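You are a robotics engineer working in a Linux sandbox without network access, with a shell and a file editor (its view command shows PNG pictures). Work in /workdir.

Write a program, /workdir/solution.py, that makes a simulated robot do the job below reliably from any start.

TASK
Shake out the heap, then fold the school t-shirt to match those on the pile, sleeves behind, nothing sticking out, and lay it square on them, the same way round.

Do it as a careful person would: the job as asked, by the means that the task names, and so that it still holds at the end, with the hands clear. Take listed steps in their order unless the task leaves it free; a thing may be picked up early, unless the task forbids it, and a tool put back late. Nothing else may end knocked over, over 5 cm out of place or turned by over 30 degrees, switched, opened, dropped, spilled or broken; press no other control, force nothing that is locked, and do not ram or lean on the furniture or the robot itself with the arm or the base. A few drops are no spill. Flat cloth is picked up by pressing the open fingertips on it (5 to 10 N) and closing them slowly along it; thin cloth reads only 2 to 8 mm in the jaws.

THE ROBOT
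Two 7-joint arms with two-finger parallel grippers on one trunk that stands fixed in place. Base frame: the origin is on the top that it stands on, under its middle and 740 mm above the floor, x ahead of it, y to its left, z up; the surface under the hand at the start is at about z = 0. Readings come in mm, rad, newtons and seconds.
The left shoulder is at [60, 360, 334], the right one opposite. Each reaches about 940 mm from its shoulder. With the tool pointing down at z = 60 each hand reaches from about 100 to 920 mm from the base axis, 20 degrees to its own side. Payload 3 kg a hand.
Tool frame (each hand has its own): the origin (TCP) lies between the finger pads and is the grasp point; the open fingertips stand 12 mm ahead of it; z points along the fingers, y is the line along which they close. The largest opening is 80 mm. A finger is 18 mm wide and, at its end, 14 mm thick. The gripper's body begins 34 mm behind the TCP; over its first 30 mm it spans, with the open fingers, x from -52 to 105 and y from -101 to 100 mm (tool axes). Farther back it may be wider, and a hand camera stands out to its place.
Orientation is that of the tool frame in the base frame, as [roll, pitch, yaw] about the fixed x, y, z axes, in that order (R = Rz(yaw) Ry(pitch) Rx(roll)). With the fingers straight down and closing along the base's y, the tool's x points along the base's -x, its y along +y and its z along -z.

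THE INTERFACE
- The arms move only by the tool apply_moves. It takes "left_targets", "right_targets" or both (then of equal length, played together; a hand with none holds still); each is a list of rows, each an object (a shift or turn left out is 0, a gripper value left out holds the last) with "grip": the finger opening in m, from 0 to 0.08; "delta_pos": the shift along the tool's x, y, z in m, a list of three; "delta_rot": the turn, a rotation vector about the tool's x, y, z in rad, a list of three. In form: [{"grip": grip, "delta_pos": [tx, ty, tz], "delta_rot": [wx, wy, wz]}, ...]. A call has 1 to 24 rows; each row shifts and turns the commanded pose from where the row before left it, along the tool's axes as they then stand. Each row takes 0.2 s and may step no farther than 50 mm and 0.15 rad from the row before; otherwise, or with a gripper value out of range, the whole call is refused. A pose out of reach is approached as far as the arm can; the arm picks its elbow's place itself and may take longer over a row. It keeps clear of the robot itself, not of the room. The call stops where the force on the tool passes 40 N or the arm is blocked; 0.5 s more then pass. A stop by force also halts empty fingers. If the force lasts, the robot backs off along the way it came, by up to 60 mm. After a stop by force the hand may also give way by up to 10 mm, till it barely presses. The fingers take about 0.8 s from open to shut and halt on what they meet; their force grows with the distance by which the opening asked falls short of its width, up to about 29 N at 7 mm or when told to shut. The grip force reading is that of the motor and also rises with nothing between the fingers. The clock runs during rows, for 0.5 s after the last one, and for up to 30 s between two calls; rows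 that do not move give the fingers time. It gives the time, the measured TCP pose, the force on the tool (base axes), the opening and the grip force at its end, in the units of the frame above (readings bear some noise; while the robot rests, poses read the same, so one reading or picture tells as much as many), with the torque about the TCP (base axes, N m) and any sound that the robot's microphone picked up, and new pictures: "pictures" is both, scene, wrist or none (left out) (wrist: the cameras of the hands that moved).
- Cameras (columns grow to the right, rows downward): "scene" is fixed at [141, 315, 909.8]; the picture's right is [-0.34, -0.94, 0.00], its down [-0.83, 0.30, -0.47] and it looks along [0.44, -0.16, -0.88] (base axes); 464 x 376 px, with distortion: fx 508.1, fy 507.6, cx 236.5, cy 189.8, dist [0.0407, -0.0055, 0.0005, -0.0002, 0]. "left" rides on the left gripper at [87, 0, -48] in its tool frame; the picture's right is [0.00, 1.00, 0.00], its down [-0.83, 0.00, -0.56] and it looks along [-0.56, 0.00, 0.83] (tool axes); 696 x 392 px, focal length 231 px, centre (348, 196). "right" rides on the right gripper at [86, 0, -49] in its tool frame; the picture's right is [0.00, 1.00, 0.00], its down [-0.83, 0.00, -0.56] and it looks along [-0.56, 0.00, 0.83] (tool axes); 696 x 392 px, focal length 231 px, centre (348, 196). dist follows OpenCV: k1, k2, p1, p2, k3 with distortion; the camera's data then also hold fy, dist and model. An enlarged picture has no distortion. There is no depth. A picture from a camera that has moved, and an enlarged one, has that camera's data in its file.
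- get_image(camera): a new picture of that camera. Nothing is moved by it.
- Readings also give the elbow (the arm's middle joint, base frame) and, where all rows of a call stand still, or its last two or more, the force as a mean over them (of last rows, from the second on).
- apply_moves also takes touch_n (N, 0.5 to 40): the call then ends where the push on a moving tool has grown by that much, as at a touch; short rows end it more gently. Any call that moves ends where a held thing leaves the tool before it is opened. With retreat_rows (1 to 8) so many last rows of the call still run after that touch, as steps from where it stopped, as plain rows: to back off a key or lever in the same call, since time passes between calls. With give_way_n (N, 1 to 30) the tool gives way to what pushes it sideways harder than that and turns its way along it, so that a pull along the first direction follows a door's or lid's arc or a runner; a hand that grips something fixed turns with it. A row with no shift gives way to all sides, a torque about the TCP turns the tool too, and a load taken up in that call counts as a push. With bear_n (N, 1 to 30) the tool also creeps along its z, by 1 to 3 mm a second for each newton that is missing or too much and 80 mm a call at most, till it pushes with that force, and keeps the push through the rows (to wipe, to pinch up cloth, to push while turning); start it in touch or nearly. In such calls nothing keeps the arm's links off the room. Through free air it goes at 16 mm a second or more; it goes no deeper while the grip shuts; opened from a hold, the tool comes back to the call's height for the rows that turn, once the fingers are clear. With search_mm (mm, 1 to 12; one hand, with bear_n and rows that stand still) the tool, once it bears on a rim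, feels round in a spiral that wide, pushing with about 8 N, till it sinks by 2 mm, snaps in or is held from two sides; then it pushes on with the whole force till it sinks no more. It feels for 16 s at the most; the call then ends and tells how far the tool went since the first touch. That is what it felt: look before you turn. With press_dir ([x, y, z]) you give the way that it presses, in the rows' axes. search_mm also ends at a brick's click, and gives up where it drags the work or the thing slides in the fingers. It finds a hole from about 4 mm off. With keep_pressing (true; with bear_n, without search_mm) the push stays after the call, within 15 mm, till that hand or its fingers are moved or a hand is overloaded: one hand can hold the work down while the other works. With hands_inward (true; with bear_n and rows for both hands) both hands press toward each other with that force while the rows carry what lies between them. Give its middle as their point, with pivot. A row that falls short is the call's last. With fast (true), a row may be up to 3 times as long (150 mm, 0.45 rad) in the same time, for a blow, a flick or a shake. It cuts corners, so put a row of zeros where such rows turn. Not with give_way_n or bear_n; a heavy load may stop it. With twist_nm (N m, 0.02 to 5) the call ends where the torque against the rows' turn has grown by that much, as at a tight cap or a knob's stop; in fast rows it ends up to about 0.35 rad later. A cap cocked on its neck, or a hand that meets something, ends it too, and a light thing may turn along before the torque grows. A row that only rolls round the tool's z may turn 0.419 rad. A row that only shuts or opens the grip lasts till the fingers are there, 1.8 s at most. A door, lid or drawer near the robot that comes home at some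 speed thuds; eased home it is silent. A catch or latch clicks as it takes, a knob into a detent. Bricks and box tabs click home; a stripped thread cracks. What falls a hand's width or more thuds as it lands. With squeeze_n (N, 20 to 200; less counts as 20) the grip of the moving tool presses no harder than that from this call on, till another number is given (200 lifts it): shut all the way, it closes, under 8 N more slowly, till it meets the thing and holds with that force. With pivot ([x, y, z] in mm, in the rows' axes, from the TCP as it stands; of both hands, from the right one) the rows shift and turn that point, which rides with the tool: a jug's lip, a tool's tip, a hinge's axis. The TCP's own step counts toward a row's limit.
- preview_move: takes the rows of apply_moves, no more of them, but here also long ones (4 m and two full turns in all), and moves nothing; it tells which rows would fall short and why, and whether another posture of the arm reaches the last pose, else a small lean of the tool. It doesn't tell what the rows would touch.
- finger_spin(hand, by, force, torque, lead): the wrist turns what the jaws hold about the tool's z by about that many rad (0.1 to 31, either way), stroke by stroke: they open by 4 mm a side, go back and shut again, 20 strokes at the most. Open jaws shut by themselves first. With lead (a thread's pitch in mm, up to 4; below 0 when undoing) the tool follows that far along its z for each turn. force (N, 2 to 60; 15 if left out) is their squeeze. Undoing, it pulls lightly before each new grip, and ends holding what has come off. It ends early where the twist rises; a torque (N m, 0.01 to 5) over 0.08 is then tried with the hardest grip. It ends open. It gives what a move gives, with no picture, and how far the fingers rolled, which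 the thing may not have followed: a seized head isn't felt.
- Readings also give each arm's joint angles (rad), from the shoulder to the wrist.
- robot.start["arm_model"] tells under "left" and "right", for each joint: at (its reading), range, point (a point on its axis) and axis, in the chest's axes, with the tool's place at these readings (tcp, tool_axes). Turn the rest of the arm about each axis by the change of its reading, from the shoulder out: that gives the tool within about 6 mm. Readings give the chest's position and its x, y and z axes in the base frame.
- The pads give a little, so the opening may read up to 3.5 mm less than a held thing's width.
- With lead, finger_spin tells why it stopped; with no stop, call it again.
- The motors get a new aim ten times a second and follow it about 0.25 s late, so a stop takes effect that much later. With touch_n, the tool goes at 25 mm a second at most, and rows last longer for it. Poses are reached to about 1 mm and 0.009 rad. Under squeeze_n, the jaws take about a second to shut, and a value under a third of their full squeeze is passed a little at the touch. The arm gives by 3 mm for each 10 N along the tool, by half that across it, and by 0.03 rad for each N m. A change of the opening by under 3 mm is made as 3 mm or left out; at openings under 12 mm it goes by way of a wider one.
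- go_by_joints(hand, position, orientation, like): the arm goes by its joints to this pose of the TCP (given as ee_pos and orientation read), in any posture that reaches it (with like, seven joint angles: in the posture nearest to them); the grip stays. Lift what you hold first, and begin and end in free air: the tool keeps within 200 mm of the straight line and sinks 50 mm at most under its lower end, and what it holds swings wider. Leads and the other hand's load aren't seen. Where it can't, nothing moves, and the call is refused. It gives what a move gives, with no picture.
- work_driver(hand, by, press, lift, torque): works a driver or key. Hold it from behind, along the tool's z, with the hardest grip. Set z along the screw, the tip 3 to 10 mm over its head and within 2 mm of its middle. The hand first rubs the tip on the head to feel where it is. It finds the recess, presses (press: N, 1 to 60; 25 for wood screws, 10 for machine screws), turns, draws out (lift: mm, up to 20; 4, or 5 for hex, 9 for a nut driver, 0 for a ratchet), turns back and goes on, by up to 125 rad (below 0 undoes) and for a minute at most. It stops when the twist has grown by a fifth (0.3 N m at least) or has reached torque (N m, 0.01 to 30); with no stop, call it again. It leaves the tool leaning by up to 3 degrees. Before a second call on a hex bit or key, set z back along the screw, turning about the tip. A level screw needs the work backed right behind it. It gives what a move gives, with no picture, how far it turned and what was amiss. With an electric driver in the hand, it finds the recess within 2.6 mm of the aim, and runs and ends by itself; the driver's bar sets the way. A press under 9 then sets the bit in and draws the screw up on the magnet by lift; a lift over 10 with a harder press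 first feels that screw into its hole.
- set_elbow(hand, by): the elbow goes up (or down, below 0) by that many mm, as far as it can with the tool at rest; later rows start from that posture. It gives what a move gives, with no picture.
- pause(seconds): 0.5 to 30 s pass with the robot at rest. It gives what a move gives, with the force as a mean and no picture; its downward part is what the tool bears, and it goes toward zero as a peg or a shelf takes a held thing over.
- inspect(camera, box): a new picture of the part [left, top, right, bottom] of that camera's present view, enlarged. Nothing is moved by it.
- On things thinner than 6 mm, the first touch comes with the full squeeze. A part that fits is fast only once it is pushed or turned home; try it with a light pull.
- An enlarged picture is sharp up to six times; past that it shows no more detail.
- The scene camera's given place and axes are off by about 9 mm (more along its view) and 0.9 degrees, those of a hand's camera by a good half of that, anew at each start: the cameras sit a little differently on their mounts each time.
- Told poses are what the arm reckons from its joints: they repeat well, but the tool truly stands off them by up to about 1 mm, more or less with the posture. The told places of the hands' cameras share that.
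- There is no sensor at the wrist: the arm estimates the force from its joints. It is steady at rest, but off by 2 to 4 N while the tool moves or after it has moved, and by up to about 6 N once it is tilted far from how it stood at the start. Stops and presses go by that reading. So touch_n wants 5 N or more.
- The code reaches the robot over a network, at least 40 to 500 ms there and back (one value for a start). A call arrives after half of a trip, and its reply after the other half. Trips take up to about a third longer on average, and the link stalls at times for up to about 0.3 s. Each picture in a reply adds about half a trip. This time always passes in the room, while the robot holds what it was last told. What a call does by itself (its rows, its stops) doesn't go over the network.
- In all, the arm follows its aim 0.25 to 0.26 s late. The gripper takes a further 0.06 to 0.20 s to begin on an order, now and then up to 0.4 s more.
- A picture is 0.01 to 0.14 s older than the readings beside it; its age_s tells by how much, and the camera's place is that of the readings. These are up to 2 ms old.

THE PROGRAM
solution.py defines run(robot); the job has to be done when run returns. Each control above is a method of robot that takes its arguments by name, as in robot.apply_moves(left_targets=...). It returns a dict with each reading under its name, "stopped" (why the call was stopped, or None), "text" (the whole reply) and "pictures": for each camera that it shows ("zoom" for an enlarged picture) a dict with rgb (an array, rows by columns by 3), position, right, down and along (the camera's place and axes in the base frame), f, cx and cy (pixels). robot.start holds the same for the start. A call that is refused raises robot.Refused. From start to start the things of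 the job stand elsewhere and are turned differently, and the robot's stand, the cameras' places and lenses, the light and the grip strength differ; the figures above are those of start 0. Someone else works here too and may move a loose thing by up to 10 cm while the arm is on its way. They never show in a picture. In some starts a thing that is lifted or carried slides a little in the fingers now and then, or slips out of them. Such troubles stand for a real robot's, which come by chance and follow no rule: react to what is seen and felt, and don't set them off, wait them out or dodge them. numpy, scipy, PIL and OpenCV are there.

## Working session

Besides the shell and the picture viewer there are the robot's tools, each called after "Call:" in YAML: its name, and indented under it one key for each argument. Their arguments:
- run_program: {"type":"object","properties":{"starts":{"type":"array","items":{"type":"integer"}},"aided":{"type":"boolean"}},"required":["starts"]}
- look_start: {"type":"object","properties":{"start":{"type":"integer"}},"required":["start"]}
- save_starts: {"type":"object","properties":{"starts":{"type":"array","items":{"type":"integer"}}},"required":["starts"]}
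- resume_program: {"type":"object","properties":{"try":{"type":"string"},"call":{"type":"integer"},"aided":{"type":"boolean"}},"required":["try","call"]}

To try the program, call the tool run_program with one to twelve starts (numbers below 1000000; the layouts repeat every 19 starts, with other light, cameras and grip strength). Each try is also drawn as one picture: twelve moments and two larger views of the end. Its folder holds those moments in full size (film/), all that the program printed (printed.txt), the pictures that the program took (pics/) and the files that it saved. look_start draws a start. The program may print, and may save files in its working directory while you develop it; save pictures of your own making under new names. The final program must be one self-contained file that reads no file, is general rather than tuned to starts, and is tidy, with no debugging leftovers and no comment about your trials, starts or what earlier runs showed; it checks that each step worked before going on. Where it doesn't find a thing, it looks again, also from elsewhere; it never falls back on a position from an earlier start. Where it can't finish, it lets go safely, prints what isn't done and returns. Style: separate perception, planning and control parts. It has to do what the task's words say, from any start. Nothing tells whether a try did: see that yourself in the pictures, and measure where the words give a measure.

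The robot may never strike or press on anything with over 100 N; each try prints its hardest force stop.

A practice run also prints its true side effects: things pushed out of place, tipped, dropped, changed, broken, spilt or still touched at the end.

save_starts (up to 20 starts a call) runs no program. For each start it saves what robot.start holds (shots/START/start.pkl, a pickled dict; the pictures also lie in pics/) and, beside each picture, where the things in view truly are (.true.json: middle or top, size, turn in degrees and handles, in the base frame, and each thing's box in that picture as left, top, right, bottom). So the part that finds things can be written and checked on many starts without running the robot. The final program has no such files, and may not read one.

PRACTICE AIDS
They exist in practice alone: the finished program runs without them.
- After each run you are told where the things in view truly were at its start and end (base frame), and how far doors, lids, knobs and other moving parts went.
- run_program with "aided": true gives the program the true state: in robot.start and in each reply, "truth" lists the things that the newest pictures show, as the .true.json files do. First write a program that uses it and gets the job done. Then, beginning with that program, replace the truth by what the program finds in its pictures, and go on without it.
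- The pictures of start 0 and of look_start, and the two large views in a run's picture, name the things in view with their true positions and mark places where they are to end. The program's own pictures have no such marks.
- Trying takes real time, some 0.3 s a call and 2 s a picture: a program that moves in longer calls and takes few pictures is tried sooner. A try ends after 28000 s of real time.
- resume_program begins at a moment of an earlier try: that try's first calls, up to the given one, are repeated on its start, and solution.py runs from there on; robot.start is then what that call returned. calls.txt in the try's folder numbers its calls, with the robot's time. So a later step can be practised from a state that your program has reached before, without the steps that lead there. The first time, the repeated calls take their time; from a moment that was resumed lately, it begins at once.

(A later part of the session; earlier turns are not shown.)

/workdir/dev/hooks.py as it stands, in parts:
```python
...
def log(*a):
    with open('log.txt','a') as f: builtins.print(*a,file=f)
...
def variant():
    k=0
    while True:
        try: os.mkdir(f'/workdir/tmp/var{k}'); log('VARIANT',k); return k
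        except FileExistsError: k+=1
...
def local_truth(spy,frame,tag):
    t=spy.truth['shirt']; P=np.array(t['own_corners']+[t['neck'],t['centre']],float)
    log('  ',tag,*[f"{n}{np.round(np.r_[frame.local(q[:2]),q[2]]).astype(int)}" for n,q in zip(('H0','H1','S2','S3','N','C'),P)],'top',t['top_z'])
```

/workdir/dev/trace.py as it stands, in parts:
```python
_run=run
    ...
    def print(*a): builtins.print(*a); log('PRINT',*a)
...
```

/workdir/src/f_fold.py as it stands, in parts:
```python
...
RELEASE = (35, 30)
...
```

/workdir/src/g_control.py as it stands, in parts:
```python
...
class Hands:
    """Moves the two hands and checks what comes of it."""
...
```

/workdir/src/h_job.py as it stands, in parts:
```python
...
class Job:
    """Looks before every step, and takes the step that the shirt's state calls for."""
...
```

```bash
cd /workdir; for d in runs/061_*; do grep -E "CASE|TROUBLE|blocked|approach|Error|end l" $d/log.txt | sed -e 's/want [^]]*]//g; s/el \[[^]]*]//g' | cut -c1-230; done
```

```text
CASE 059_131 whole
    end l [-0.61, 0.73, 1.09, 2.23, -1.31, 0.6, -0.11]   r [1.25, 0.42, -0.64, 2.32, 0.78, 0.27, -1.65]   gap 63
CASE 058_110 whole
    end l [-0.12, 0.29, 0.51, 2.39, -0.06, 0.44, -1.05]   r [1.23, 0.48, -0.56, 2.19, 0.68, 0.32, -1.53]   gap 76
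CASE 058_111 whole
    end l [0.37, 0.36, 0.08, 2.31, -0.18, 0.2, -0.88]   r [1.12, 0.51, -0.54, 2.14, 0.72, 0.34, -1.63]   gap 68
CASE 059_127 whole
    end l [0.32, 0.33, 0.14, 2.37, -0.11, 0.18, -1.08]   r [1.18, 0.4, -0.54, 2.33, 0.6, 0.22, -1.37]   gap 79
CASE 058_108 whole
    end l [2.4, -0.64, -2.04, 2.35, -1.28, 0.51, -0.21]   r [1.48, 0.57, -0.79, 2.2, 0.92, 0.38, -1.6]   gap 61
CASE 058_109 whole
    end l [2.46, -0.78, -2.05, 2.18, -1.28, 0.62, -0.25]   r [1.11, 0.51, -0.51, 2.13, 0.64, 0.34, -1.51]   gap 62
CASE 058_116 whole
    end l [0.34, 0.28, 0.04, 2.45, 0.07, 0.14, -1.25]   r [0.99, 0.46, -0.33, 2.16, 0.31, 0.28, -1.14]   gap 73
CASE 058_112 whole
    end l [0.61, 0.24, -0.17, 2.4, 0.34, 0.44, -1.22]   r [2.6, -0.91, -1.99, 2.12, -1.34, 0.71, -0.35]   gap 84
CASE 058_113 whole
    end l [2.49, -0.81, -2.06, 2.13, -1.28, 0.65, -0.28]   r [1.0, 0.52, -0.45, 2.1, 0.57, 0.34, -1.48]   gap 67
CASE 059_127 whole
    end l [2.46, -0.72, -2.05, 2.25, -1.26, 0.56, -0.3]   r [1.2, 0.4, -0.56, 2.33, 0.61, 0.24, -1.38]   gap 79
CASE 059_128 whole
    end l [0.27, 0.39, 0.15, 2.25, -0.2, 0.22, -0.94]   r [1.06, 0.51, -0.5, 2.13, 0.64, 0.34, -1.54]   gap 74
CASE 059_129 whole
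    end l [0.51, 0.29, -0.02, 2.43, -0.06, 0.14, -0.96]   r [1.23, 0.43, -0.61, 2.29, 0.75, 0.28, -1.61]   gap 81
CASE 059_131 whole
    end l [-0.58, 0.71, 1.08, 2.23, -1.28, 0.59, -0.13]   r [1.27, 0.44, -0.66, 2.31, 0.82, 0.29, -1.67]   gap 63
CASE 058_120 whole
    end l [0.28, 0.4, 0.12, 2.24, -0.09, 0.23, -1.08]   r [0.94, 0.52, -0.38, 2.08, 0.49, 0.33, -1.4]   gap 78
CASE 058_122 whole
    end l [2.45, -0.78, -2.0, 2.26, -1.35, 0.63, -0.17]   r [1.44, 0.53, -0.83, 2.27, 0.99, 0.38, -1.73]   gap 79
CASE 058_116 whole
    end l [0.35, 0.28, 0.04, 2.44, 0.13, 0.15, -1.31]   r [0.95, 0.45, -0.29, 2.17, 0.23, 0.26, -1.08]   gap 74
CASE 059_133 whole
    end l [0.9, 0.44, -0.39, 2.22, 0.5, 0.26, -1.45]   r [2.55, -0.88, -2.04, 2.07, -1.3, 0.7, -0.3]   gap 81
CASE 059_135 whole
    end l [2.09, -0.61, -1.9, 2.46, -0.87, 0.6, -0.52]   r [1.0, 0.49, -0.28, 2.1, 0.33, 0.3, -1.28]   gap 81
CASE 058_116 whole
    end l [0.29, 0.28, 0.1, 2.45, 0.07, 0.14, -1.26]   r [1.0, 0.46, -0.34, 2.17, 0.32, 0.27, -1.15]   gap 76
CASE 059_123 whole
    end l [0.93, 0.47, -0.36, 2.15, 0.53, 0.3, -1.55]   r [2.52, -0.77, -2.08, 2.15, -1.27, 0.64, -0.16]   gap 66
CASE 059_124 whole
    end l [2.46, -0.8, -2.05, 2.15, -1.28, 0.63, -0.32]   r [0.97, 0.5, -0.4, 2.12, 0.5, 0.31, -1.39]   gap 70
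CASE 058_117 whole
    end l [2.35, -0.64, -2.05, 2.35, -1.26, 0.49, -0.3]   r [1.17, 0.46, -0.49, 2.22, 0.53, 0.27, -1.31]   gap 74
CASE 059_136 whole
    end l [0.4, 0.23, 0.02, 2.52, 0.06, 0.1, -1.19]   r [1.05, 0.44, -0.39, 2.21, 0.39, 0.26, -1.23]   gap 76
CASE 059_137 whole
    end l [2.29, -0.6, -2.04, 2.4, -1.27, 0.46, -0.24]   r [1.51, 0.64, -0.82, 2.11, 0.97, 0.45, -1.62]   gap 72
CASE 059_131 whole
    end l [-0.58, 0.71, 1.07, 2.23, -1.28, 0.59, -0.13]   r [1.29, 0.44, -0.68, 2.31, 0.85, 0.3, -1.7]   gap 64
CASE 059_131 whole
    end l [-0.75, 1.04, 1.3, 2.22, -1.53, 0.89, -0.07]   r [1.24, 0.42, -0.63, 2.32, 0.77, 0.28, -1.64]   gap 64
CASE 059_132 whole
    end l [2.43, -0.68, -2.11, 2.23, -1.22, 0.53, -0.26]   r [1.1, 0.55, -0.49, 2.06, 0.64, 0.37, -1.54]   gap 75
CASE 058_117 whole
    end l [2.34, -0.65, -2.04, 2.35, -1.27, 0.5, -0.28]   r [1.14, 0.45, -0.47, 2.22, 0.5, 0.27, -1.29]   gap 74
CASE 058_114 whole
    end l [2.49, -0.83, -2.05, 2.12, -1.27, 0.64, -0.35]   r [1.02, 0.51, -0.48, 2.12, 0.57, 0.33, -1.42]   gap 73
CASE 058_116 whole
    end l [2.35, -0.63, -2.08, 2.33, -1.22, 0.47, -0.36]   r [1.46, 0.63, -0.8, 2.1, 0.91, 0.44, -1.54]   gap 74
CASE 059_127 whole
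    end l [0.26, 0.33, 0.19, 2.37, -0.19, 0.18, -1.02]   r [1.22, 0.41, -0.58, 2.32, 0.62, 0.24, -1.39]   gap 79
CASE 058_117 whole
    end l [2.35, -0.64, -2.05, 2.35, -1.26, 0.48, -0.29]   r [1.24, 0.48, -0.56, 2.21, 0.61, 0.3, -1.38]   gap 74
CASE 058_118 whole
    end l [2.48, -0.73, -2.06, 2.25, -1.25, 0.55, -0.39]   r [1.09, 0.36, -0.48, 2.37, 0.44, 0.19, -1.19]   gap 88
CASE 058_117 whole
    end l [0.31, 0.26, 0.1, 2.47, -0.02, 0.13, -1.15]   r [1.1, 0.44, -0.43, 2.22, 0.44, 0.26, -1.25]   gap 75
CASE 059_126 whole
    end l [2.57, -0.73, -2.06, 2.22, -1.3, 0.6, -0.11]   r [1.31, 0.41, -0.72, 2.37, 0.9, 0.28, -1.77]   gap 81
CASE 059_127 whole
    end l [2.45, -0.74, -2.04, 2.25, -1.28, 0.57, -0.3]   r [1.35, 0.45, -0.7, 2.31, 0.78, 0.28, -1.5]   gap 79
```

```bash
cd /workdir; ls; wc -l src/*.py; cat exp/e47.py; cat mk.sh; cat dev/hooks.py
```

```text
__pycache__
cat.py
dev
exp
grid.py
mk.sh
mont.py
pics
runs
shots
solution.py
src
start0
tmp
   83 src/a_base.py
  231 src/b_see.py
  243 src/c_read.py
  278 src/d_arm.py
  204 src/e_plan.py
  178 src/f_fold.py
  217 src/g_control.py
  358 src/h_job.py
 1792 total
class Stop(Exception): pass
def limited(hard):
    old=Job.step
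    def f(self):
        if self.hands.reading['time']>hard: raise Stop()
        return old(self)
    Job.step=f
def main(spy):
    global TIME_ALLOWED
    TIME_ALLOWED=400; limited(420)
    old=Hands.open
    def op(self,hands,w):
        if JOB[0].on_pile: spy.get_image(camera='right'); local_truth(spy,JOB[0].room.pile.frame,'LAID')
        old(self,hands,w)
    Hands.open=op
    JOB=[]; oi=Job.__init__
    def ini(self,r): oi(self,r); JOB.append(self)
    Job.__init__=ini
    _run(spy)
#!/bin/bash
cat /workdir/src/*.py "$@" > /workdir/solution.py; python3 -m py_compile /workdir/solution.py


# dev hooks
import builtins, pickle, time, traceback, os
np.set_printoptions(precision=1, suppress=True, linewidth=200)
T0=time.time()
def log(*a):
    with open('log.txt','a') as f: builtins.print(*a,file=f)
class Spy:
    def __init__(s,robot): s.r=robot; s.start=robot.start; s.Refused=robot.Refused; s.n=0; s.truth={}; s.note(robot.start)
    def note(s,r):
        for t in r.get('truth') or []:
            k=t['name']
            if k.startswith('folded'): k+=' top' if t['centre'][2]>30 else ' low'
            s.truth['shirt' if 'own_corners' in t else k]=t
    def __getattr__(s,name):
        def f(**kw):
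            r=getattr(s.r,name)(**kw); s.n+=1; s.note(r)
            if name=='preview_move': log('   ',r['text'][:300].replace('\n','|')); return r
            if name not in('get_image','inspect'):
                hs=[h for h in HANDS if h+'_targets' in kw or kw.get('hand')==h]
                log(f"#{s.n} {name[:5]} {[k for k in kw if 'targets' not in k and k not in('position','orientation','like')] or ''} t={r['time']:.0f}/{time.time()-T0:.0f}",*[f"{h[0]}:{np.round(r[h+'_ee_pos']).astype(int)} F{np.round(r[h+'_wrist_force']).astype(int)} w{r[h+'_grip_width']} q{np.round(r[h+'_joint angles'],1) if abs(r[h+'_joint angles'][2])>0.9 or 'approach' in r['text'] else ''}" for h in hs],(r['stopped'] or '')[:150],*[l[:200] for l in r['text'].split('\n') if 'approach' in l])
            return r
        return f
def keep(name,patch,spy,**more):
    pickle.dump(dict(origin=patch.plan.frame.origin,half=patch.plan.half,step=patch.plan.step,rgb=np.clip(patch.rgb,0,255).astype('u1'),mask=np.packbits(patch.mask),truth=dict(spy.truth),call=spy.n,**more),open(name+'.pkl','wb'))
def resumed(robot,k=16):
    if 'arm_model' not in robot.start:
        st=pickle.load(open(f'/workdir/shots/{k}/start.pkl','rb'))
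        for key in ('arm_model','chest axes','chest position'): robot.start[key]=st[key]
    return Spy(robot)
def shirt(spy):
    t=spy.truth.get('shirt')
    if t: log('   shirt',t['own_corners'],'neck',t['neck'],'open',t['lies_open'],'top',t['top_z'],'c',t['centre'],[(k[-3:],v['centre'][:2],v.get('turn')) for k,v in spy.truth.items() if k.startswith('folded')])
def snap(name,picture,centre,half,z,step=1.0):
    rgb,_=Map(Frame(np.array(centre,float),0.0),half,step).draw(picture,z); cv2.imwrite(name+'.png',np.clip(rgb,0,255).astype('u1')[::-1,::-1,::-1])
def variant():
    k=0
    while True:
        try: os.mkdir(f'/workdir/tmp/var{k}'); log('VARIANT',k); return k
        except FileExistsError: k+=1
def job_from(spy,folder,view):
    d=pickle.load(open(f'/workdir/runs/{folder}/{view}.pkl','rb')); r=d['room']; job=Job(spy)
    job.room.table=Box(Frame(r[0],r[1]),r[2]); job.room.pile=Box(Frame(r[3],r[4]),r[5]); job.size=r[5]+SOFT_EDGE; job.steps=list(d['steps'])
    n=d['rgb'].shape[0]; p=Patch(Map(Frame(d['origin'],0.0),d['half'],d['step']),d['rgb'].astype('f4'),np.unpackbits(d['mask'])[:n*n].reshape(n,n).astype(bool),True)
    job.where=p.centre; job.place=Frame(np.array([570.,0]),0.); spy.truth.update(d['truth']); job.hands.mounts.update(d.get('mounts',{})); return job,p
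def local_truth(spy,frame,tag):
    t=spy.truth['shirt']; P=np.array(t['own_corners']+[t['neck'],t['centre']],float)
    log('  ',tag,*[f"{n}{np.round(np.r_[frame.local(q[:2]),q[2]]).astype(int)}" for n,q in zip(('H0','H1','S2','S3','N','C'),P)],'top',t['top_z'])
```

```bash
cd /workdir; cat src/f_fold.py
```

```text
# The shirt is folded face down, hem away from the robot: first each side onto the back, then the collar end
# onto the hem, which turns the front up. That packet is hung from its open end and laid on the pile.

HEM_GRIP = 20.0         # how far from the hem the shirt is taken at its corners
SHOULDER_GRIP = 150.0   # how far from its middle the shirt is taken at its shoulders
HANDS_APART = 134.0     # how near the hands may come, side by side
BEND = 22.0             # the length of cloth that the last fold takes up
SPREAD = 4.0            # and how far each moves out, to keep the cloth between them taut
RELEASE = (35, 30)
BITE = 43.0             # how much of each layer the fingers need to lift the packet
TILT = 0.22             # lets one finger reach the table while the other stands on the packet
APART = 0.13            # how far hands that work side by side lean away from each other


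def plan_hang_near(room, grips, frame, drop):
    """Hang the shirt from two grips and lay it in a frame, or as near to that as the hands can."""
    for ahead, left in ((0, 0), (-10, 0), (10, 0), (-10, 20), (-10, -20), (-25, 0)):
        near = Frame(frame.world([ahead, left]), frame.angle)
        plan = plan_hang(room, grips, near, norm(grips[0].point - grips[1].point), drop)
        if plan:
            return plan[0] - abs(ahead), plan[1], near
    return None


def plan_by_hem(room, shirt, face, place):
    """Hang the shirt from the corners of its hem and lay it out, face down if its face is known."""
    grips = [edge_grip(shirt.hem.world(shirt.corner(side)), shirt.hem.angle + np.pi + side * np.pi / 4, depth=30, leeway=np.pi / 4)
             for side in SIDES[::-face or int(np.sign(np.cos(shirt.hem.angle)))]]
    return plan_hang_near(room, grips, Frame(place.world([-HEM_GRIP, 0]), place.angle), DROP_HEM)


def plan_by_shoulders(room, neck, face, place, patch=None):
    """Hang the shirt from its shoulders and lay it out face down."""
    back = 0.45 * SHOULDER_GRIP - 19
    grips = []
    for side in SIDES[::face]:
        point = neck.world([back, side * SHOULDER_GRIP])
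        grips.append(edge_grip(patch.nearest(point) if patch else point, neck.angle - side * 0.4, depth=24, leeway=1.08))
    return plan_hang_near(room, grips, Frame(place.world([back + 22 - FULL_LENGTH, 0]), place.angle + np.pi), DROP_SHOULDERS)


def arc(key, end, rise, sweep, roundness=1.0):
    """Key poses that carry an edge over a fold, set it down at the end point and stroke on over it."""
    t, span = np.linspace(0, 1, 9)[1:], end - key[:3]
    shares = roundness * (1 - np.cos(np.pi * t)) / 2 + (1 - roundness) * t
    keys = [shifted(key, span[:2] * share, span[2] * share + rise * up) for share, up in zip(shares, np.sin(np.pi * t))]
    return keys + stroked(keys[-1], span, sweep)


def plan_side_fold(room, shirt, side, line):
    """Fold one side onto the back, so far from the shirt's axis, by a point near the hem and by the sleeve.

    Fingers that close along the edge gather in cloth from farther inside, so they have less far to go.
    A hand may lean, to keep clear of what lies beside the shirt.
    """
    hem, corner, sleeve = shirt.hem, shirt.corner(side), shirt.sleeve(side)
    back = HEM_GRIP - min(corner[0], 0)
    sleeve = [sleeve[0] + 8, side * shirt.reach(side, -sleeve[0] - 8)]
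    at_hem = [(0.0, side_grip(hem, (-back, side * max(shirt.reach(side, back + 6), abs(corner[1]))), side, depth=24, leeway=0.5, opening=36))]
    at_sleeve = [(0.2 * (depth - 26), side_grip(hem, sleeve, side, depth=depth, leeway=np.pi / 2, opening=40))
                 for depth in np.arange(26, max(abs(sleeve[1]) - 170, 27), 18)]
    plans = []
    for hands in (HANDS, HANDS[::-1]):
        options = {hand: [] for hand in hands}
        for hand, grips, pull in zip(hands, (at_hem, at_sleeve), (6.0, 0.0)):
            for extra, grip in grips:
                back, out = hem.local(grip.point)
                for cost, keys in grip.starts():
                    ahead = unit(keys[0][3])
                    along = abs(ahead @ hem.axes[1])
                    end = np.r_[hem.world([back + pull, 2 * side * line - out + side * 45 * along ** 2]), 25]
                    keys += arc(keys[2], end, 0.4 * norm(end[:2] - grip.point), 25.0)
                    options[hand] += [(cost + extra - 30 * abs(tip), [room.arms[hand].tipped(key, tip * ahead) for key in keys])
                                      for tip in (0.0, 0.2, -0.2)]
        plans.append(room.choose(options, 15))
    return best_plan(plans)


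def side_by_side(left, right):
    """Two places across a strip, moved apart as far as the hands need."""
    return np.array([left, right]) + np.array(SIDES) * max(HANDS_APART - left + right, 0) / 2


def plan_half_fold(room, strip, size):
    """Turn the collar end of the strip over onto the hem end, so that the packet gets this size.

    Where it would lie too near the table's rim to be picked up, the hands first rise high enough to drag the hem in.
    Their wrists lean apart, and away from the foot of an arm that stands near the shoulders.
    """
    hem = strip.hem
    fold = size[0] + 11 - strip.length
    across = side_by_side(*(side * min(strip.reach(side, strip.length - 55) - 14, side * strip.neck() + 80) for side in SIDES))
    backs = [max(strip.end(y), 4 - strip.length) + 28 for y in across]
    aside = np.sign(hem.world([backs[0], 0])[1]) * hem.axes[1]
    packets = ((drag, Box(Frame(hem.world([fold - drag + size[0] / 2, 0]), hem.angle), size)) for drag in range(-24, 100, 12))
    needed = next((drag for drag, packet in packets if plan_lift(room, packet, size[0], strip.length)), None)
    for spare, lean in itertools.product((36, 24, 48, 12, 0) if needed is not None else (), (0, 0.12, 0.24)):
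        drag = np.clip(needed + spare, 0, 115)
        options = {hand: [] for hand in HANDS}
        for (hand, arm), side, back, y in zip(room.arms.items(), SIDES, backs, across):
            start, end = hem.world([[x - drag, y + side * SPREAD] for x in (back, 2 * fold - back)])
            for cost, keys in Grip(hem.world([back, y]), hem.angle, leeway=0, opening=42, height=TOUCH + 4).starts():
                keys.append(shifted(keys[2], side * SPREAD * hem.axes[1], 12 + 9.7 * drag ** (2 / 3)))
                leaning = [arm.tipped(key, lean * aside + TILT / 2 * hem.axes[0]) for key in keys]
                for sweep, tip in ((52, 0.0), (52, 0.25), (40, 0.25), (25, 0.25)):
                    way = arc(pose(start, 30, keys[2][3]), np.r_[end, 36], 0.42 * norm(end - start), sweep, 0.0)[2:]
                    way = [arm.tipped(key, [ahead, -APART * side] @ hem.axes) for key, ahead in zip(way, [0] * 6 + [tip] * 2)]
                    options[hand].append((cost + drag / 10 - sweep / 2 + 8 * tip + abs(spare - 36) / 2, leaning + way))
        plan = room.choose(options, 15, give=30)
        if plan:
            return *plan, drag, fold
    return None


def plan_lift(room, packet, top, length):
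    """Take all layers of a packet at its open end and hang it over the pile; gives also how far it hangs down.

    Its upper half is so long, of a strip of this length.
    """
    frame, pile, half = packet.frame, room.pile.frame, packet.size[0] / 2
    depth = np.clip(2 * half + BITE - min(top - 4, length - BEND - 6 - top), 44, 90)
    drop = 2 * half - depth + 8
    turn, high, options = wrap(pile.angle - frame.angle), PILE_TOP + drop + 55, {}
    for (hand, arm), side, y in zip(room.arms.items(), SIDES, side_by_side(*(side * (packet.size[1] / 2 - 22) for side in SIDES))):
        options[hand] = []
        for cost, keys in Grip(frame.world([half - depth, y]), frame.angle + np.pi, leeway=0, opening=min(depth, 78), height=TOUCH + 8).starts():
            last = pose(pile.world([20, y + side * SPREAD]), high, keys[2][3] + turn)
            keys += [at_height(keys[2] + share * (last - keys[2]), z) for share, z in ((0.02, 70), (0.14, 160), (0.33, high))]
            for tilt, back in itertools.product((TILT, TILT / 2), (0, 0.3, 0.6)):
                options[hand].append((cost + 10 * back - 120 * tilt, [arm.tipped(key, [-tilt, -APART * side] @ frame.axes) for key in keys]
                                      + [arm.tipped(last, [-back, -APART * side] @ pile.axes)]))
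    plan = room.choose(options, 15, give=40)
    return plan and (*plan, drop)


def folding_place(room, size):
    """The frame for the hem of the flat shirt that leaves the hands most room for all folds, even if it lands a little off."""
    def shirt_at(hem, ahead):
        return Shirt(None, Frame(hem.world([ahead, 0]), hem.angle), FLAT_WIDTH)

    def rated(hem):
        merits = [plan[0] for plan in itertools.takewhile(bool, (planner(hem) for planner in planners))]
        if len(merits) == len(planners):
            return min(merits) + 0.1 * sum(merits) - 30 * abs(hem.angle) + min(room.free(hem.world(FLAT_SHIRT)).min(), 15), hem
        return None

    planners = [lambda hem: plan_side_fold(room, shirt_at(hem, 12), -1, size[1] / 2),
                lambda hem: plan_side_fold(room, shirt_at(hem, 0), 1, size[1] / 2),
                lambda hem: plan_by_shoulders(room, Frame(hem.world([40 - FULL_LENGTH, 0]), hem.angle), -1, hem)]
    pinches = [("left", (0, 135)), ("right", (0, -135)), ("left", (-400, 78)), ("right", (-400, -78))]
    spots = filter(None, map(rated, places(room, FLAT_SHIRT[::25], around(0.0, 0.3), pinches)))
    while batch := list(itertools.islice(spots, 8)):
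        for _, hem in sorted(batch, key=lambda pair: -pair[0]):
            if plan_half_fold(room, shirt_at(hem, 8), size):
                return hem
    raise Trouble("no room on the table to lay the shirt out")


def plan_lay_on_pile(room, holding, length, drop):
    """Ways to set the hanging packet's fold on the near end of the pile and lay it down from there, best first.

    Near the fold the hands tip their fingers toward it and toward each other, to make room for the arms.
    """
    pile, half, plans = room.pile.frame, length / 2, []
    across = pile.local([arm.on_hand(holding[hand], FINGERTIPS).mean(0)[:2] for hand, arm in room.arms.items()])[:, 1]
    for short, tips in itertools.product((8, 22, 36), itertools.product((0.2, 0.4, 0.6), (0.0, 0.2, 0.4))):
        heel = short - half
        way = [(heel, drop + 48, 1.0), (heel, drop + 16, 1.0), (heel + 0.2 * drop, 0.88 * drop + 20, 1.0),
               (0.6 * drop - half, 0.63 * drop + 30, 0.7), (0.87 * drop - half, 0.34 * drop + 34, 0.3), (drop - half - 12, 38, 0.0)]
        options = {hand: [] for hand in HANDS}
        for (hand, y, tip), back in itertools.product(zip(HANDS, across, tips), (0.0, 0.3, 0.6, 0.85)):
            keys = [room.arms[hand].tipped(pose(pile.world([x, y]), PILE_TOP + z, holding[hand][3]),
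                                           [-back * share, -np.sign(y) * tip * max(share, 0.6)] @ pile.axes) for x, z, share in way]
            options[hand].append((short / 5 + 3 * back + 6 * tip, [holding[hand]] + keys + stroked(keys[-1], pile.axes[0], 45, RELEASE[0])))
        plans.append(room.choose(options, 25, 60))
    return [{hand: keys[1:] for hand, keys in ways.items()} for _, ways in sorted(filter(None, plans), key=lambda plan: -plan[0])]
```

```bash
cd /workdir; cat src/h_job.py
```

```text
# ------------------------------------------------------------------- the job

TIME_ALLOWED = 520.0    # seconds after which nothing is begun anew
SOFT_EDGE = 10.0        # a folded shirt is this much larger than it looks from above


class Job:
    """Looks before every step, and takes the step that the shirt's state calls for."""

    def __init__(self, robot):
        self.room = Room({hand: Arm(robot.start, hand) for hand in HANDS})
        self.hands = Hands(robot, self.room)
        self.where = None       # the middle of the shirt, as last seen or laid
        self.place = None       # where the hem is to lie for folding
        self.size = None        # length and width of the shirts on the pile
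        self.folding = None     # the shirt, while it is being folded
        self.on_pile = False    # whether the shirt may lie on the pile
        self.steps, self.mishaps = [], 0
        self.dice = np.random.default_rng(0)

    def time_left(self):
        return self.hands.reading["time"] < TIME_ALLOWED

    def lays(self):
        """How often the shirt has been laid out flat since it was last shaken."""
        return sum(step in ("hem", "shoulders") for step in itertools.takewhile("shake".__ne__, self.steps[::-1]))

    def survey(self):
        """Find the table, the pile and the heap."""
        room, pictures = self.room, []
        for azimuth in (-0.35, 0.45):
            self.hands.travel({hand: arm.at(azimuth * np.sign(arm.shoulder[1]), 360, 540, 0.5)
                               for hand, arm in room.arms.items()}, dict.fromkeys(HANDS, 80))
            pictures += [self.hands.picture(hand) for hand in HANDS]
        table = find_table(pictures)
        if table is None:
            raise Trouble("the table is not to be seen")
        plan = Map(Frame(np.zeros(2), 0.0), 1000, 3)
        views = [find_patches(picture, plan, 40, lambda points: table.distance(points) < 350) for picture in pictures]
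        piles = [box for box in map(find_pile, views) if box]
        if not piles:
            raise Trouble("the pile is not to be seen")
        room.pile = min(piles, key=lambda box: box.size.prod())
        heaps = [p for view in views for p in view if p.whole and room.pile.distance(p.centre) > 60 and p.area > 15000]
        if not heaps:
            raise Trouble("the heap is not to be seen")
        heap = min(heaps, key=lambda patch: max(table.distance(patch.centre), 0) + patch.area / 1000)
        self.where = heap.centre
        square = unit(table.frame.angle + np.arange(4) * np.pi / 2)
        known = table.frame.local(np.concatenate([table.corners(), heap.centre + 100 * square, *(foot + 75 * square for foot in room.feet())]))
        room.table = Box.between(table.frame, known.min(0), known.max(0))

    def view(self, point, height):
        """Look down on a point; gives the hand that looks, and its picture."""
        hand, key = plan_look(self.room, point, height, self.eyes())
        self.hands.travel({hand: key}, dict.fromkeys(HANDS, 80))
        return hand, self.hands.picture(hand)

    def eyes(self):
        """The hands, first the one on the pile's side, whose camera does the measuring."""
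        return sorted(HANDS, key=lambda hand: self.room.arms[hand].radius(self.room.pile.frame.origin))

    def calibrate(self):
        """Find out how the measuring camera sits, by looking at the print on the pile from several sides."""
        hand, point, sightings = self.eyes()[0], self.room.pile.frame.origin, []
        for key in plan_sightings(self.room, hand, point):
            with contextlib.suppress(Trouble):
                self.hands.travel({hand: key})
                picture = self.hands.picture(hand)
                for patch in find_patches(picture, Map(Frame(point, 0.0), 200), PILE_TOP)[:1]:
                    disc = patch.marks()[0]
                    if len(disc) > 1200:
                        sightings.append((picture, disc.mean(0)))
        if len(sightings) > 2:
            self.hands.mounts[hand] = fit_mount(sightings)

    def look_at_pile(self, z):
        """A close top view of the pile and of whatever touches it."""
        point = self.room.pile.frame.origin
        for attempt in range(3):
            hand, picture = self.view(point, 440 + 50 * attempt)
            patches = find_patches(picture, Map(Frame(point, 0.0), 450, 2), z)
            if patches:
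                patch = min(patches, key=lambda patch: norm(patch.centre - point))
                close = self.hands.close_up(hand, picture, patch.ring, z, 80)
                patches = find_patches(close, Map(Frame(patch.centre, 0.0), 300), z)
            if patches:
                return min(patches, key=lambda patch: norm(patch.centre - point))
        raise Trouble("the pile is not to be seen")

    def measure_pile(self):
        """Find out exactly where the pile is now."""
        pile = find_packet(self.look_at_pile(PILE_TOP - 5))
        if pile is None:
            raise Trouble("the pile is covered")
        moved = norm(pile.box.frame.origin - self.room.pile.frame.origin) > 25
        self.room.pile, self.size = pile.box, pile.box.size + SOFT_EDGE
        if moved or self.place is None:
            self.place = folding_place(self.room, self.size)

    def look(self, z=6.0):
        """A close top view of the shirt."""
        room = self.room

        def allowed(points):
            return ~hidden_by(room.pile, picture, points, z) & (room.table.distance(points) < 120)

        for attempt in range(5):
            hand, picture = self.view(self.where, 440 + 30 * attempt)
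            pile = find_pile(find_patches(picture, Map(room.pile.frame, 330, 2), PILE_TOP - 5))
            if pile and attempt == 0 and hand == self.eyes()[0] and norm(pile.frame.origin - room.pile.frame.origin) > 35:
                self.measure_pile()
                continue
            patches = find_patches(picture, Map(Frame(self.where, 0.0), 900, 3), z, allowed)
            if not patches:
                self.where = SWEET_SPOT + 150 * unit(attempt * 2.1)
                continue
            off, self.where = norm(patches[0].centre - self.where), patches[0].centre
            if off < 110 and patches[0].whole or attempt > 2:
                close = self.hands.close_up(hand, picture, patches[0].ring, z)
                patches = find_patches(close, Map(Frame(self.where, 0.0), 380), z, allowed)
                if patches:
                    return patches[0]
        raise Trouble("the shirt is not to be seen")

    @contextlib.contextmanager
    def guarded(self):
        """If a step goes wrong, say so and let go, ready to look again."""
        try:
            yield
        except Trouble as trouble:
            print("Looking again:", trouble)
            self.mishaps += 1
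            self.hands.set_down()

    # Opening the shirt out

    def ends_to_take(self, patch):
        """Grips at the outermost points of the cloth; the more shakes have failed, the more by chance."""
        points = np.r_[patch.ring[find_tips(patch)], patch.ring[::40]]
        merit = norm(points - patch.centre) + self.dice.uniform(0, min(40 * self.steps.count("shake"), 150), len(points))
        return [(edge_grip(point, inward(patch, point)), -1) for point in points[np.argsort(-merit)][:12]]

    def shake_out(self, choices):
        """Lift the shirt by one point, shake it out and trail it down on the table.

        Each choice is a grip and the side on which it is to end; the first in reach is taken.
        """
        plan = first_plan(plan_trail(self.room, grip, toward) for grip, toward in choices)
        if plan is None:
            raise Trouble("the shirt lies out of reach")
        (hand, keys), = plan[1].items()
        self.steps.append("shake")
        self.hands.pinch(plan[1])
        self.hands.carry({hand: keys[3:5]})
        self.hands.shake([hand], [0, 0, -110], 3)
        self.hands.carry({hand: keys[5:6]})
        self.hands.carry({hand: keys[6:7]})
        self.where = (keys[5, :2] + keys[6, :2]) / 2
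        self.hands.let_go([hand])

    def put_down(self, ways, step=45.0, opening=30.0):
        """Carry the cloth to where it is to lie, let go and stroke its edge down."""
        try:
            self.hands.carry(part(ways, 0, -2), step)
        except FellShort:
            # A wrist that is stretched out straight can get stuck; bent, it comes free.
            bend = [0, 0, 0, 0, 0.2, 0]
            ways = {hand: np.add([shifted(self.hands.pose(hand), up=15), *keys[-3:]], bend) for hand, keys in ways.items()}
            self.hands.carry(part(ways, 0, -2), step)
        self.hands.open(HANDS, opening)
        try:
            self.hands.follow(part(ways, -2), 25)
        except Trouble:
            self.hands.let_go(HANDS)

    def lay(self, ways, frame):
        self.hands.carry(part(ways, -6, -5))
        self.where = frame.world([-180, 0])
        self.put_down(part(ways, -5))

    def spread(self, action, frame, drop):
        """Hang the shirt from two points, pull it taut and lay it out."""
        self.hands.pinch(action)
        self.hands.carry(part(action, 3, 7))
        width = self.hands.stretch(570) - 28
        self.lay(plan_lay(self.room, self.hands.poses(), frame, width, drop), frame)

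    def lay_flat(self, action, frame):
        """Hang the shirt from its hem or its shoulders and lay it out."""
        self.hands.pinch(action)
        self.hands.carry(part(action, 3, 7))
        self.lay(action, frame)

    def open_out(self, patch, shirt):
        """Take the best step that brings the shirt nearer to lying flat and face down."""
        room, neck = self.room, find_neck(patch)
        face = chest_face(patch, neck) if neck else shirt.face() if shirt else 0

        def by_points(points, orders, angle, drop):
            pairs = ([edge_grip(point, inward(patch, point), depth) for point in points] for depth in (26, 52))
            return first_plan(plan_spread(room, [pair[::order] for order in orders], angle, drop) for pair in pairs)

        sleeves, ends = find_sleeves(patch), farthest_pair(patch)
        if shirt:
            sleeves = shirt.hem.world([shirt.sleeve(side) for side in SIDES])
        choices = [("shoulders", neck, lambda: plan_by_shoulders(room, neck, face, self.place, patch), self.lay_flat),
                   ("hem", shirt, lambda: plan_by_hem(room, shirt, face, self.place), self.lay_flat),
                   ("sleeves", sleeves is not None, lambda: by_points(sleeves, (face,) if shirt and face else SIDES, np.pi, DROP_SLEEVES), self.spread),
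                   ("ends", not shirt and norm(ends[0] - ends[1]) > 435 and self.steps[-1:] != ["ends"],
                    lambda: by_points(ends, SIDES, 0.0, DROP_ENDS), self.spread)]
        hem_first = face > 0 or self.steps[-1:] == ["shoulders"] and shirt and not shirt.shows_sides()
        for name, suits, planner, step in sorted(choices, key=lambda choice: not (hem_first and choice[0] == "hem")):
            if suits and self.steps and self.steps[-2:] != [name] * 2 and self.lays() < 7 and (plan := planner()):
                self.steps.append(name)
                return step(*plan[1:])
        crosswise = [(edge_grip(point, inward(patch, point)), -side * face) for point, side in zip(sleeves, SIDES)] if shirt and face else []
        return self.shake_out(crosswise + self.ends_to_take(patch))

    # Folding

    def turn_over(self, plan):
        """Take the cloth and carry it over a fold."""
        if plan is None:
            self.folding = None
            raise Trouble("no room for the fold")
        self.hands.pinch(plan[1])
        ways = [self.room.leaned_apart(part(plan[1], 3), lean) for lean in (0.0, 0.13, 0.26)]
        self.put_down(self.hands.first_in_reach(ways, 45, -2) or ways[0])

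    def fold_line(self, shirt, side):
        """How far from the shirt's axis a side is to be folded; the second fold makes up for the first."""
        half, other = self.size[1] / 2 - 3, shirt.edge(-side)
        if other.max() < half + 40:
            half += np.clip((half - np.median(other)) / 2, -8, 8)
        return half

    def can_fold(self, shirt):
        return (all(plan_side_fold(self.room, shirt, side, self.fold_line(shirt, side)) for side in SIDES)
                and plan_half_fold(self.room, shirt, self.size))

    def fold(self, patch):
        """Make the next fold: a side onto the back or, after both, the collar end onto the hem."""
        half, seen = self.size[1] / 2, Shirt(patch, self.folding.hem, self.folding.width)
        packet, stuck = find_packet(patch), self.steps[-7:] == ["fold"] * 7
        if packet and not stuck:
            if self.time_left() and (faults := packet.faults(self.size)):
                print("Beginning anew:", ", ".join(faults))
                self.folding = None
                return self.shake_out(self.ends_to_take(patch))
            self.steps.append("fold")
            return self.stack(packet, self.folding.length)
        open_sides = [side for side in SIDES if np.median(seen.edge(side)) > half + 35]
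        fit = seen.length > FLAT_LENGTH and not stuck
        shirt = realign(patch, seen, open_sides) if fit else seen
        if not fit or any(np.abs(shirt.edge(side) - half).max() > 30 for side in SIDES if side not in open_sides):
            self.folding = None
            return self.open_out(patch, find_shirt(patch))
        self.folding = shirt
        self.steps.append("fold")
        if not open_sides:
            self.where = shirt.hem.world([-130, 0])
            return self.turn_over(plan_half_fold(self.room, shirt, self.size))
        side = max(open_sides, key=lambda side: shirt.edge(side).max())
        return self.turn_over(plan_side_fold(self.room, shirt, side, self.fold_line(shirt, side)))

    # Laying it on the pile

    def stack(self, packet, length):
        """Hang the packet from its open end and lay it on the pile."""
        self.measure_pile()
        plan = first_plan(plan_lift(replace(self.room, table=self.room.table.grown(more)), packet.box, packet.upper_length(), length)
                          for more in (0, 10))
        if plan is None:
            self.folding = None
            raise Trouble("no way to lift the shirt onto the pile")
        _, action, drop = plan
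        self.hands.pinch(action, one_by_one=True)
        self.hands.carry(part(action, 3, 6), 32)
        ways = [self.room.leaned_apart(part(action, 6), lean) for lean in (0.2, 0.33, 0.1, 0.0)]
        self.hands.carry(self.hands.first_in_reach(ways, 32) or ways[0], 32)
        self.lay_on_pile(plan_lay_on_pile(self.room, self.hands.poses(), packet.box.size[0], drop))

    def lay_on_pile(self, ways):
        way = self.hands.first_in_reach(ways, 30, -2)
        for hand in self.eyes():
            if way is None:
                self.hands.raise_elbow(hand)
                way = self.hands.first_in_reach(ways, 30, -2)
        if way is None:
            raise Trouble("the arms can't reach down onto the pile")
        with contextlib.suppress(Trouble):
            self.hands.follow(part(way, 0, 1), 30)
        self.hands.send("pause", seconds=1.0)
        self.hands.check_hold(HANDS)
        self.on_pile = True
        self.steps.append("stack")
        ways = [part(way, 1) for way in [way] + ways]
        self.put_down(self.hands.first_in_reach(ways, 24, -2) or ways[0], 24, RELEASE[1])

    def faults(self):
        """What is amiss with the shirt on the pile."""
        if self.steps[-1] != "stack":
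            return ["the shirt is not folded"]
        top = find_packet(self.look_at_pile(PILE_TOP + 12))
        return top.faults_on(self.room.pile) if top else ["the shirt is not folded"]

    def take_off(self):
        """Lift a shirt that has come to lie badly off the pile, to begin anew."""
        pile = self.room.pile.frame
        self.folding = None
        spots = np.roll([(55, 60), (55, -60), (0, 0), (-55, 40), (-55, -40)], -self.mishaps, 0)
        self.shake_out([(Grip(pile.world(spot), pile.angle + np.pi, leeway=1.5, height=PILE_TOP + TOUCH + 12), -1) for spot in spots])
        self.on_pile = False
        self.measure_pile()

    def step(self):
        """Look at the shirt on the table and take one step."""
        patch = self.look(10 if self.folding else 6)
        shirt = None if self.folding else find_shirt(patch)
        if self.steps[-1:] == ["shoulders"] and shirt and shirt.face() < 0 and shirt.is_flat(min(5 * self.lays(), 20)) and self.can_fold(shirt):
            self.folding = shirt
            self.steps.append("flat")
        if self.folding:
            self.fold(patch)
        else:
            self.open_out(patch, shirt)

    def work(self):
        self.survey()
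        self.calibrate()
        self.room.table = trim_table(self.room.table, self.view(SWEET_SPOT, 470)[1])
        self.measure_pile()
        while self.mishaps < 15 and (self.time_left() or self.folding):
            with self.guarded():
                if not self.on_pile:
                    self.step()
                    continue
                faults = self.faults()
                if not (faults and self.time_left()):
                    return faults
                print("Beginning anew:", ", ".join(faults))
                self.take_off()
        return ["the shirt is not folded and on the pile"]


def run(robot):
    job = Job(robot)
    try:
        faults = job.work()
    except Trouble as trouble:
        faults = [str(trouble)]
    with contextlib.suppress(Trouble):
        job.hands.set_down()
        job.hands.travel({})
    print("Not done: " + ", ".join(faults) if faults else "Done: the shirt lies folded on the pile.")
```

```bash
cd /workdir; cat > exp/e49.py <<'EOF'
class Stop(Exception): pass
def limited(hard):
    old=Job.step
    def f(self):
        if self.hands.reading['time']>hard: raise Stop()
        return old(self)
    Job.step=f
def main(spy):
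    global TIME_ALLOWED, SPREAD, RELEASE
    TIME_ALLOWED=400; limited(420)
    k=variant()
    SPREAD=(2.0,6.0)[k%2]; RELEASE=((35,30),(50,42))[k//2%2]
    log('SPREAD',SPREAD,'RELEASE',RELEASE)
    old=Hands.open
    def op(self,hands,w):
        if JOB[0].on_pile: spy.get_image(camera='right'); local_truth(spy,JOB[0].room.pile.frame,'LAID')
        old(self,hands,w)
    Hands.open=op
    JOB=[]; oi=Job.__init__
    def ini(self,r): oi(self,r); JOB.append(self)
    Job.__init__=ini
    def no(self): raise Stop()
    Job.take_off=no
    _run(spy)
EOF
cat dev/trace.py; rm -rf tmp/var[0-9]*; ./mk.sh dev/hooks.py dev/trace.py exp/e49.py; cp -r src tmp/src_062; python3 -c "
for s in range(138,160): print(s,s%19,end=' | ')"
```

```text
_run=run
def run(robot):
    spy=Spy(robot) if 'arm_model' in robot.start else resumed(robot); count=[0]; depth=[0]
    global print
    def print(*a): builtins.print(*a); log('PRINT',*a)
    def wrap_look(name):
        old=getattr(Job,name)
        def f(self,*a):
            p=old(self,*a); k=count[0]; count[0]+=1
            keep(f'v{k:02d}',p,spy,steps=list(self.steps),kind=name,mounts=self.hands.mounts,room=(self.room.table.frame.origin,self.room.table.frame.angle,self.room.table.size,self.room.pile.frame.origin,self.room.pile.frame.angle,self.room.pile.size))
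            name=='look_at_pile' and 'shirt' in spy.truth and self.on_pile and local_truth(spy,self.room.pile.frame,'ONPILE')
            log(f'LOOK v{k:02d} {name}{a} call {spy.n} t={self.hands.reading["time"]:.0f} after {self.steps[-1:]} area {p.area:.0f}'); shirt(spy)
            try:
                s=find_shirt(p); q=find_packet(p)
                if s: log(f'   SHIRT hem {s.hem.origin} {s.hem.angle:.2f} w {s.width:.0f} L {s.length:.0f} face {s.face()} flat {s.is_flat(0)} corners {[round(norm(s.corner(q)-[0,q*s.width/2])) for q in SIDES]} neck {s.neck():.0f} sleeves {s.sleeve(1)} {s.sleeve(-1)}')
                if q: log(f'   PACKET {q.box.frame.origin} {np.degrees(q.box.frame.angle):.1f} {q.box.size} excess {q.excess():.0f} crease {q.creases():.0f} disc {q.disc} fill {p.area/q.box.size.prod():.2f}',self.size is not None and q.faults(self.size))
            except Exception: log(traceback.format_exc())
            return p
        setattr(Job,name,f)
    wrap_look('look'); wrap_look('look_at_pile')
    def wrap_fn(name,show):
        old=globals()[name]
        def f(*a,**k):
            t=time.time(); depth[0]+=1
            try: r=old(*a,**k)
            finally: depth[0]-=1
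            if not depth[0]: log(f'   {name} {time.time()-t:.1f}s',r and show(r))
            return r
        globals()[name]=f
    wrap_fn('folding_place',lambda q:(q.origin,round(q.angle,2))); wrap_fn('plan_lay_on_pile',len); wrap_fn('plan_half_fold',lambda r:(round(r[0]),{h:k[[2,-3],:2].round().tolist() for h,k in r[1].items()},'drag',r[2],'fold',round(r[3]))); wrap_fn('find_neck',lambda q:(q.origin,round(q.angle,2))); wrap_fn('plan_lift',lambda r:(round(r[0]),{h:k[2] for h,k in r[1].items()},r[2]))
    wrap_fn('plan_side_fold',lambda r:(round(r[0]),{h:k[2] for h,k in r[1].items()})); wrap_fn('plan_spread',lambda r:(r[2].origin,round(r[2].angle,2))); wrap_fn('realign',lambda r:(r.hem.origin,round(r.hem.angle,2),round(r.length),r.reach(1,np.arange(20,400,40)),r.reach(-1,np.arange(20,400,40))))
    for nm in ('lay_flat','spread'):
        def mk(old,nm):
            def f(self,a,fr,*m): log('   STEP',self.steps[-1],fr.origin,round(fr.angle,2),{h:np.round(self.room.arms[h].eased(k[2]),2) for h,k in a.items()}); return old(self,a,fr,*m)
            return f
        setattr(Job,nm,mk(getattr(Job,nm),nm))
    old_cf=Hands.could_follow
    def cf(self,paths,step): r=old_cf(self,paths,step); log('   PREVIEW',r,{h:np.round(k[min(1,len(k)-1)],2).tolist() for h,k in paths.items()}); return r
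    Hands.could_follow=cf
    old_put=Job.put_down
    def put(self,ways,*a):
        if self.on_pile:
            for h in HANDS: spy.get_image(camera=h)
            local_truth(spy,self.room.pile.frame,'HANGING')
        return old_put(self,ways,*a)
    Job.put_down=put
    old_line=Job.fold_line
    def fl(self,s,side): r=old_line(self,s,side); log('   LINE',side,r,'edges',s.edge(1),s.edge(-1)); return r
    Job.fold_line=fl
    try: (globals().get('main') or _run)(spy)
    except Exception: log(traceback.format_exc())
    log('END')
138 5 | 139 6 | 140 7 | 141 8 | 142 9 | 143 10 | 144 11 | 145 12 | 146 13 | 147 14 | 148 15 | 149 16 | 150 17 | 151 18 | 152 0 | 153 1 | 154 2 | 155 3 | 156 4 | 157 5 | 158 6 | 159 7 | 
```

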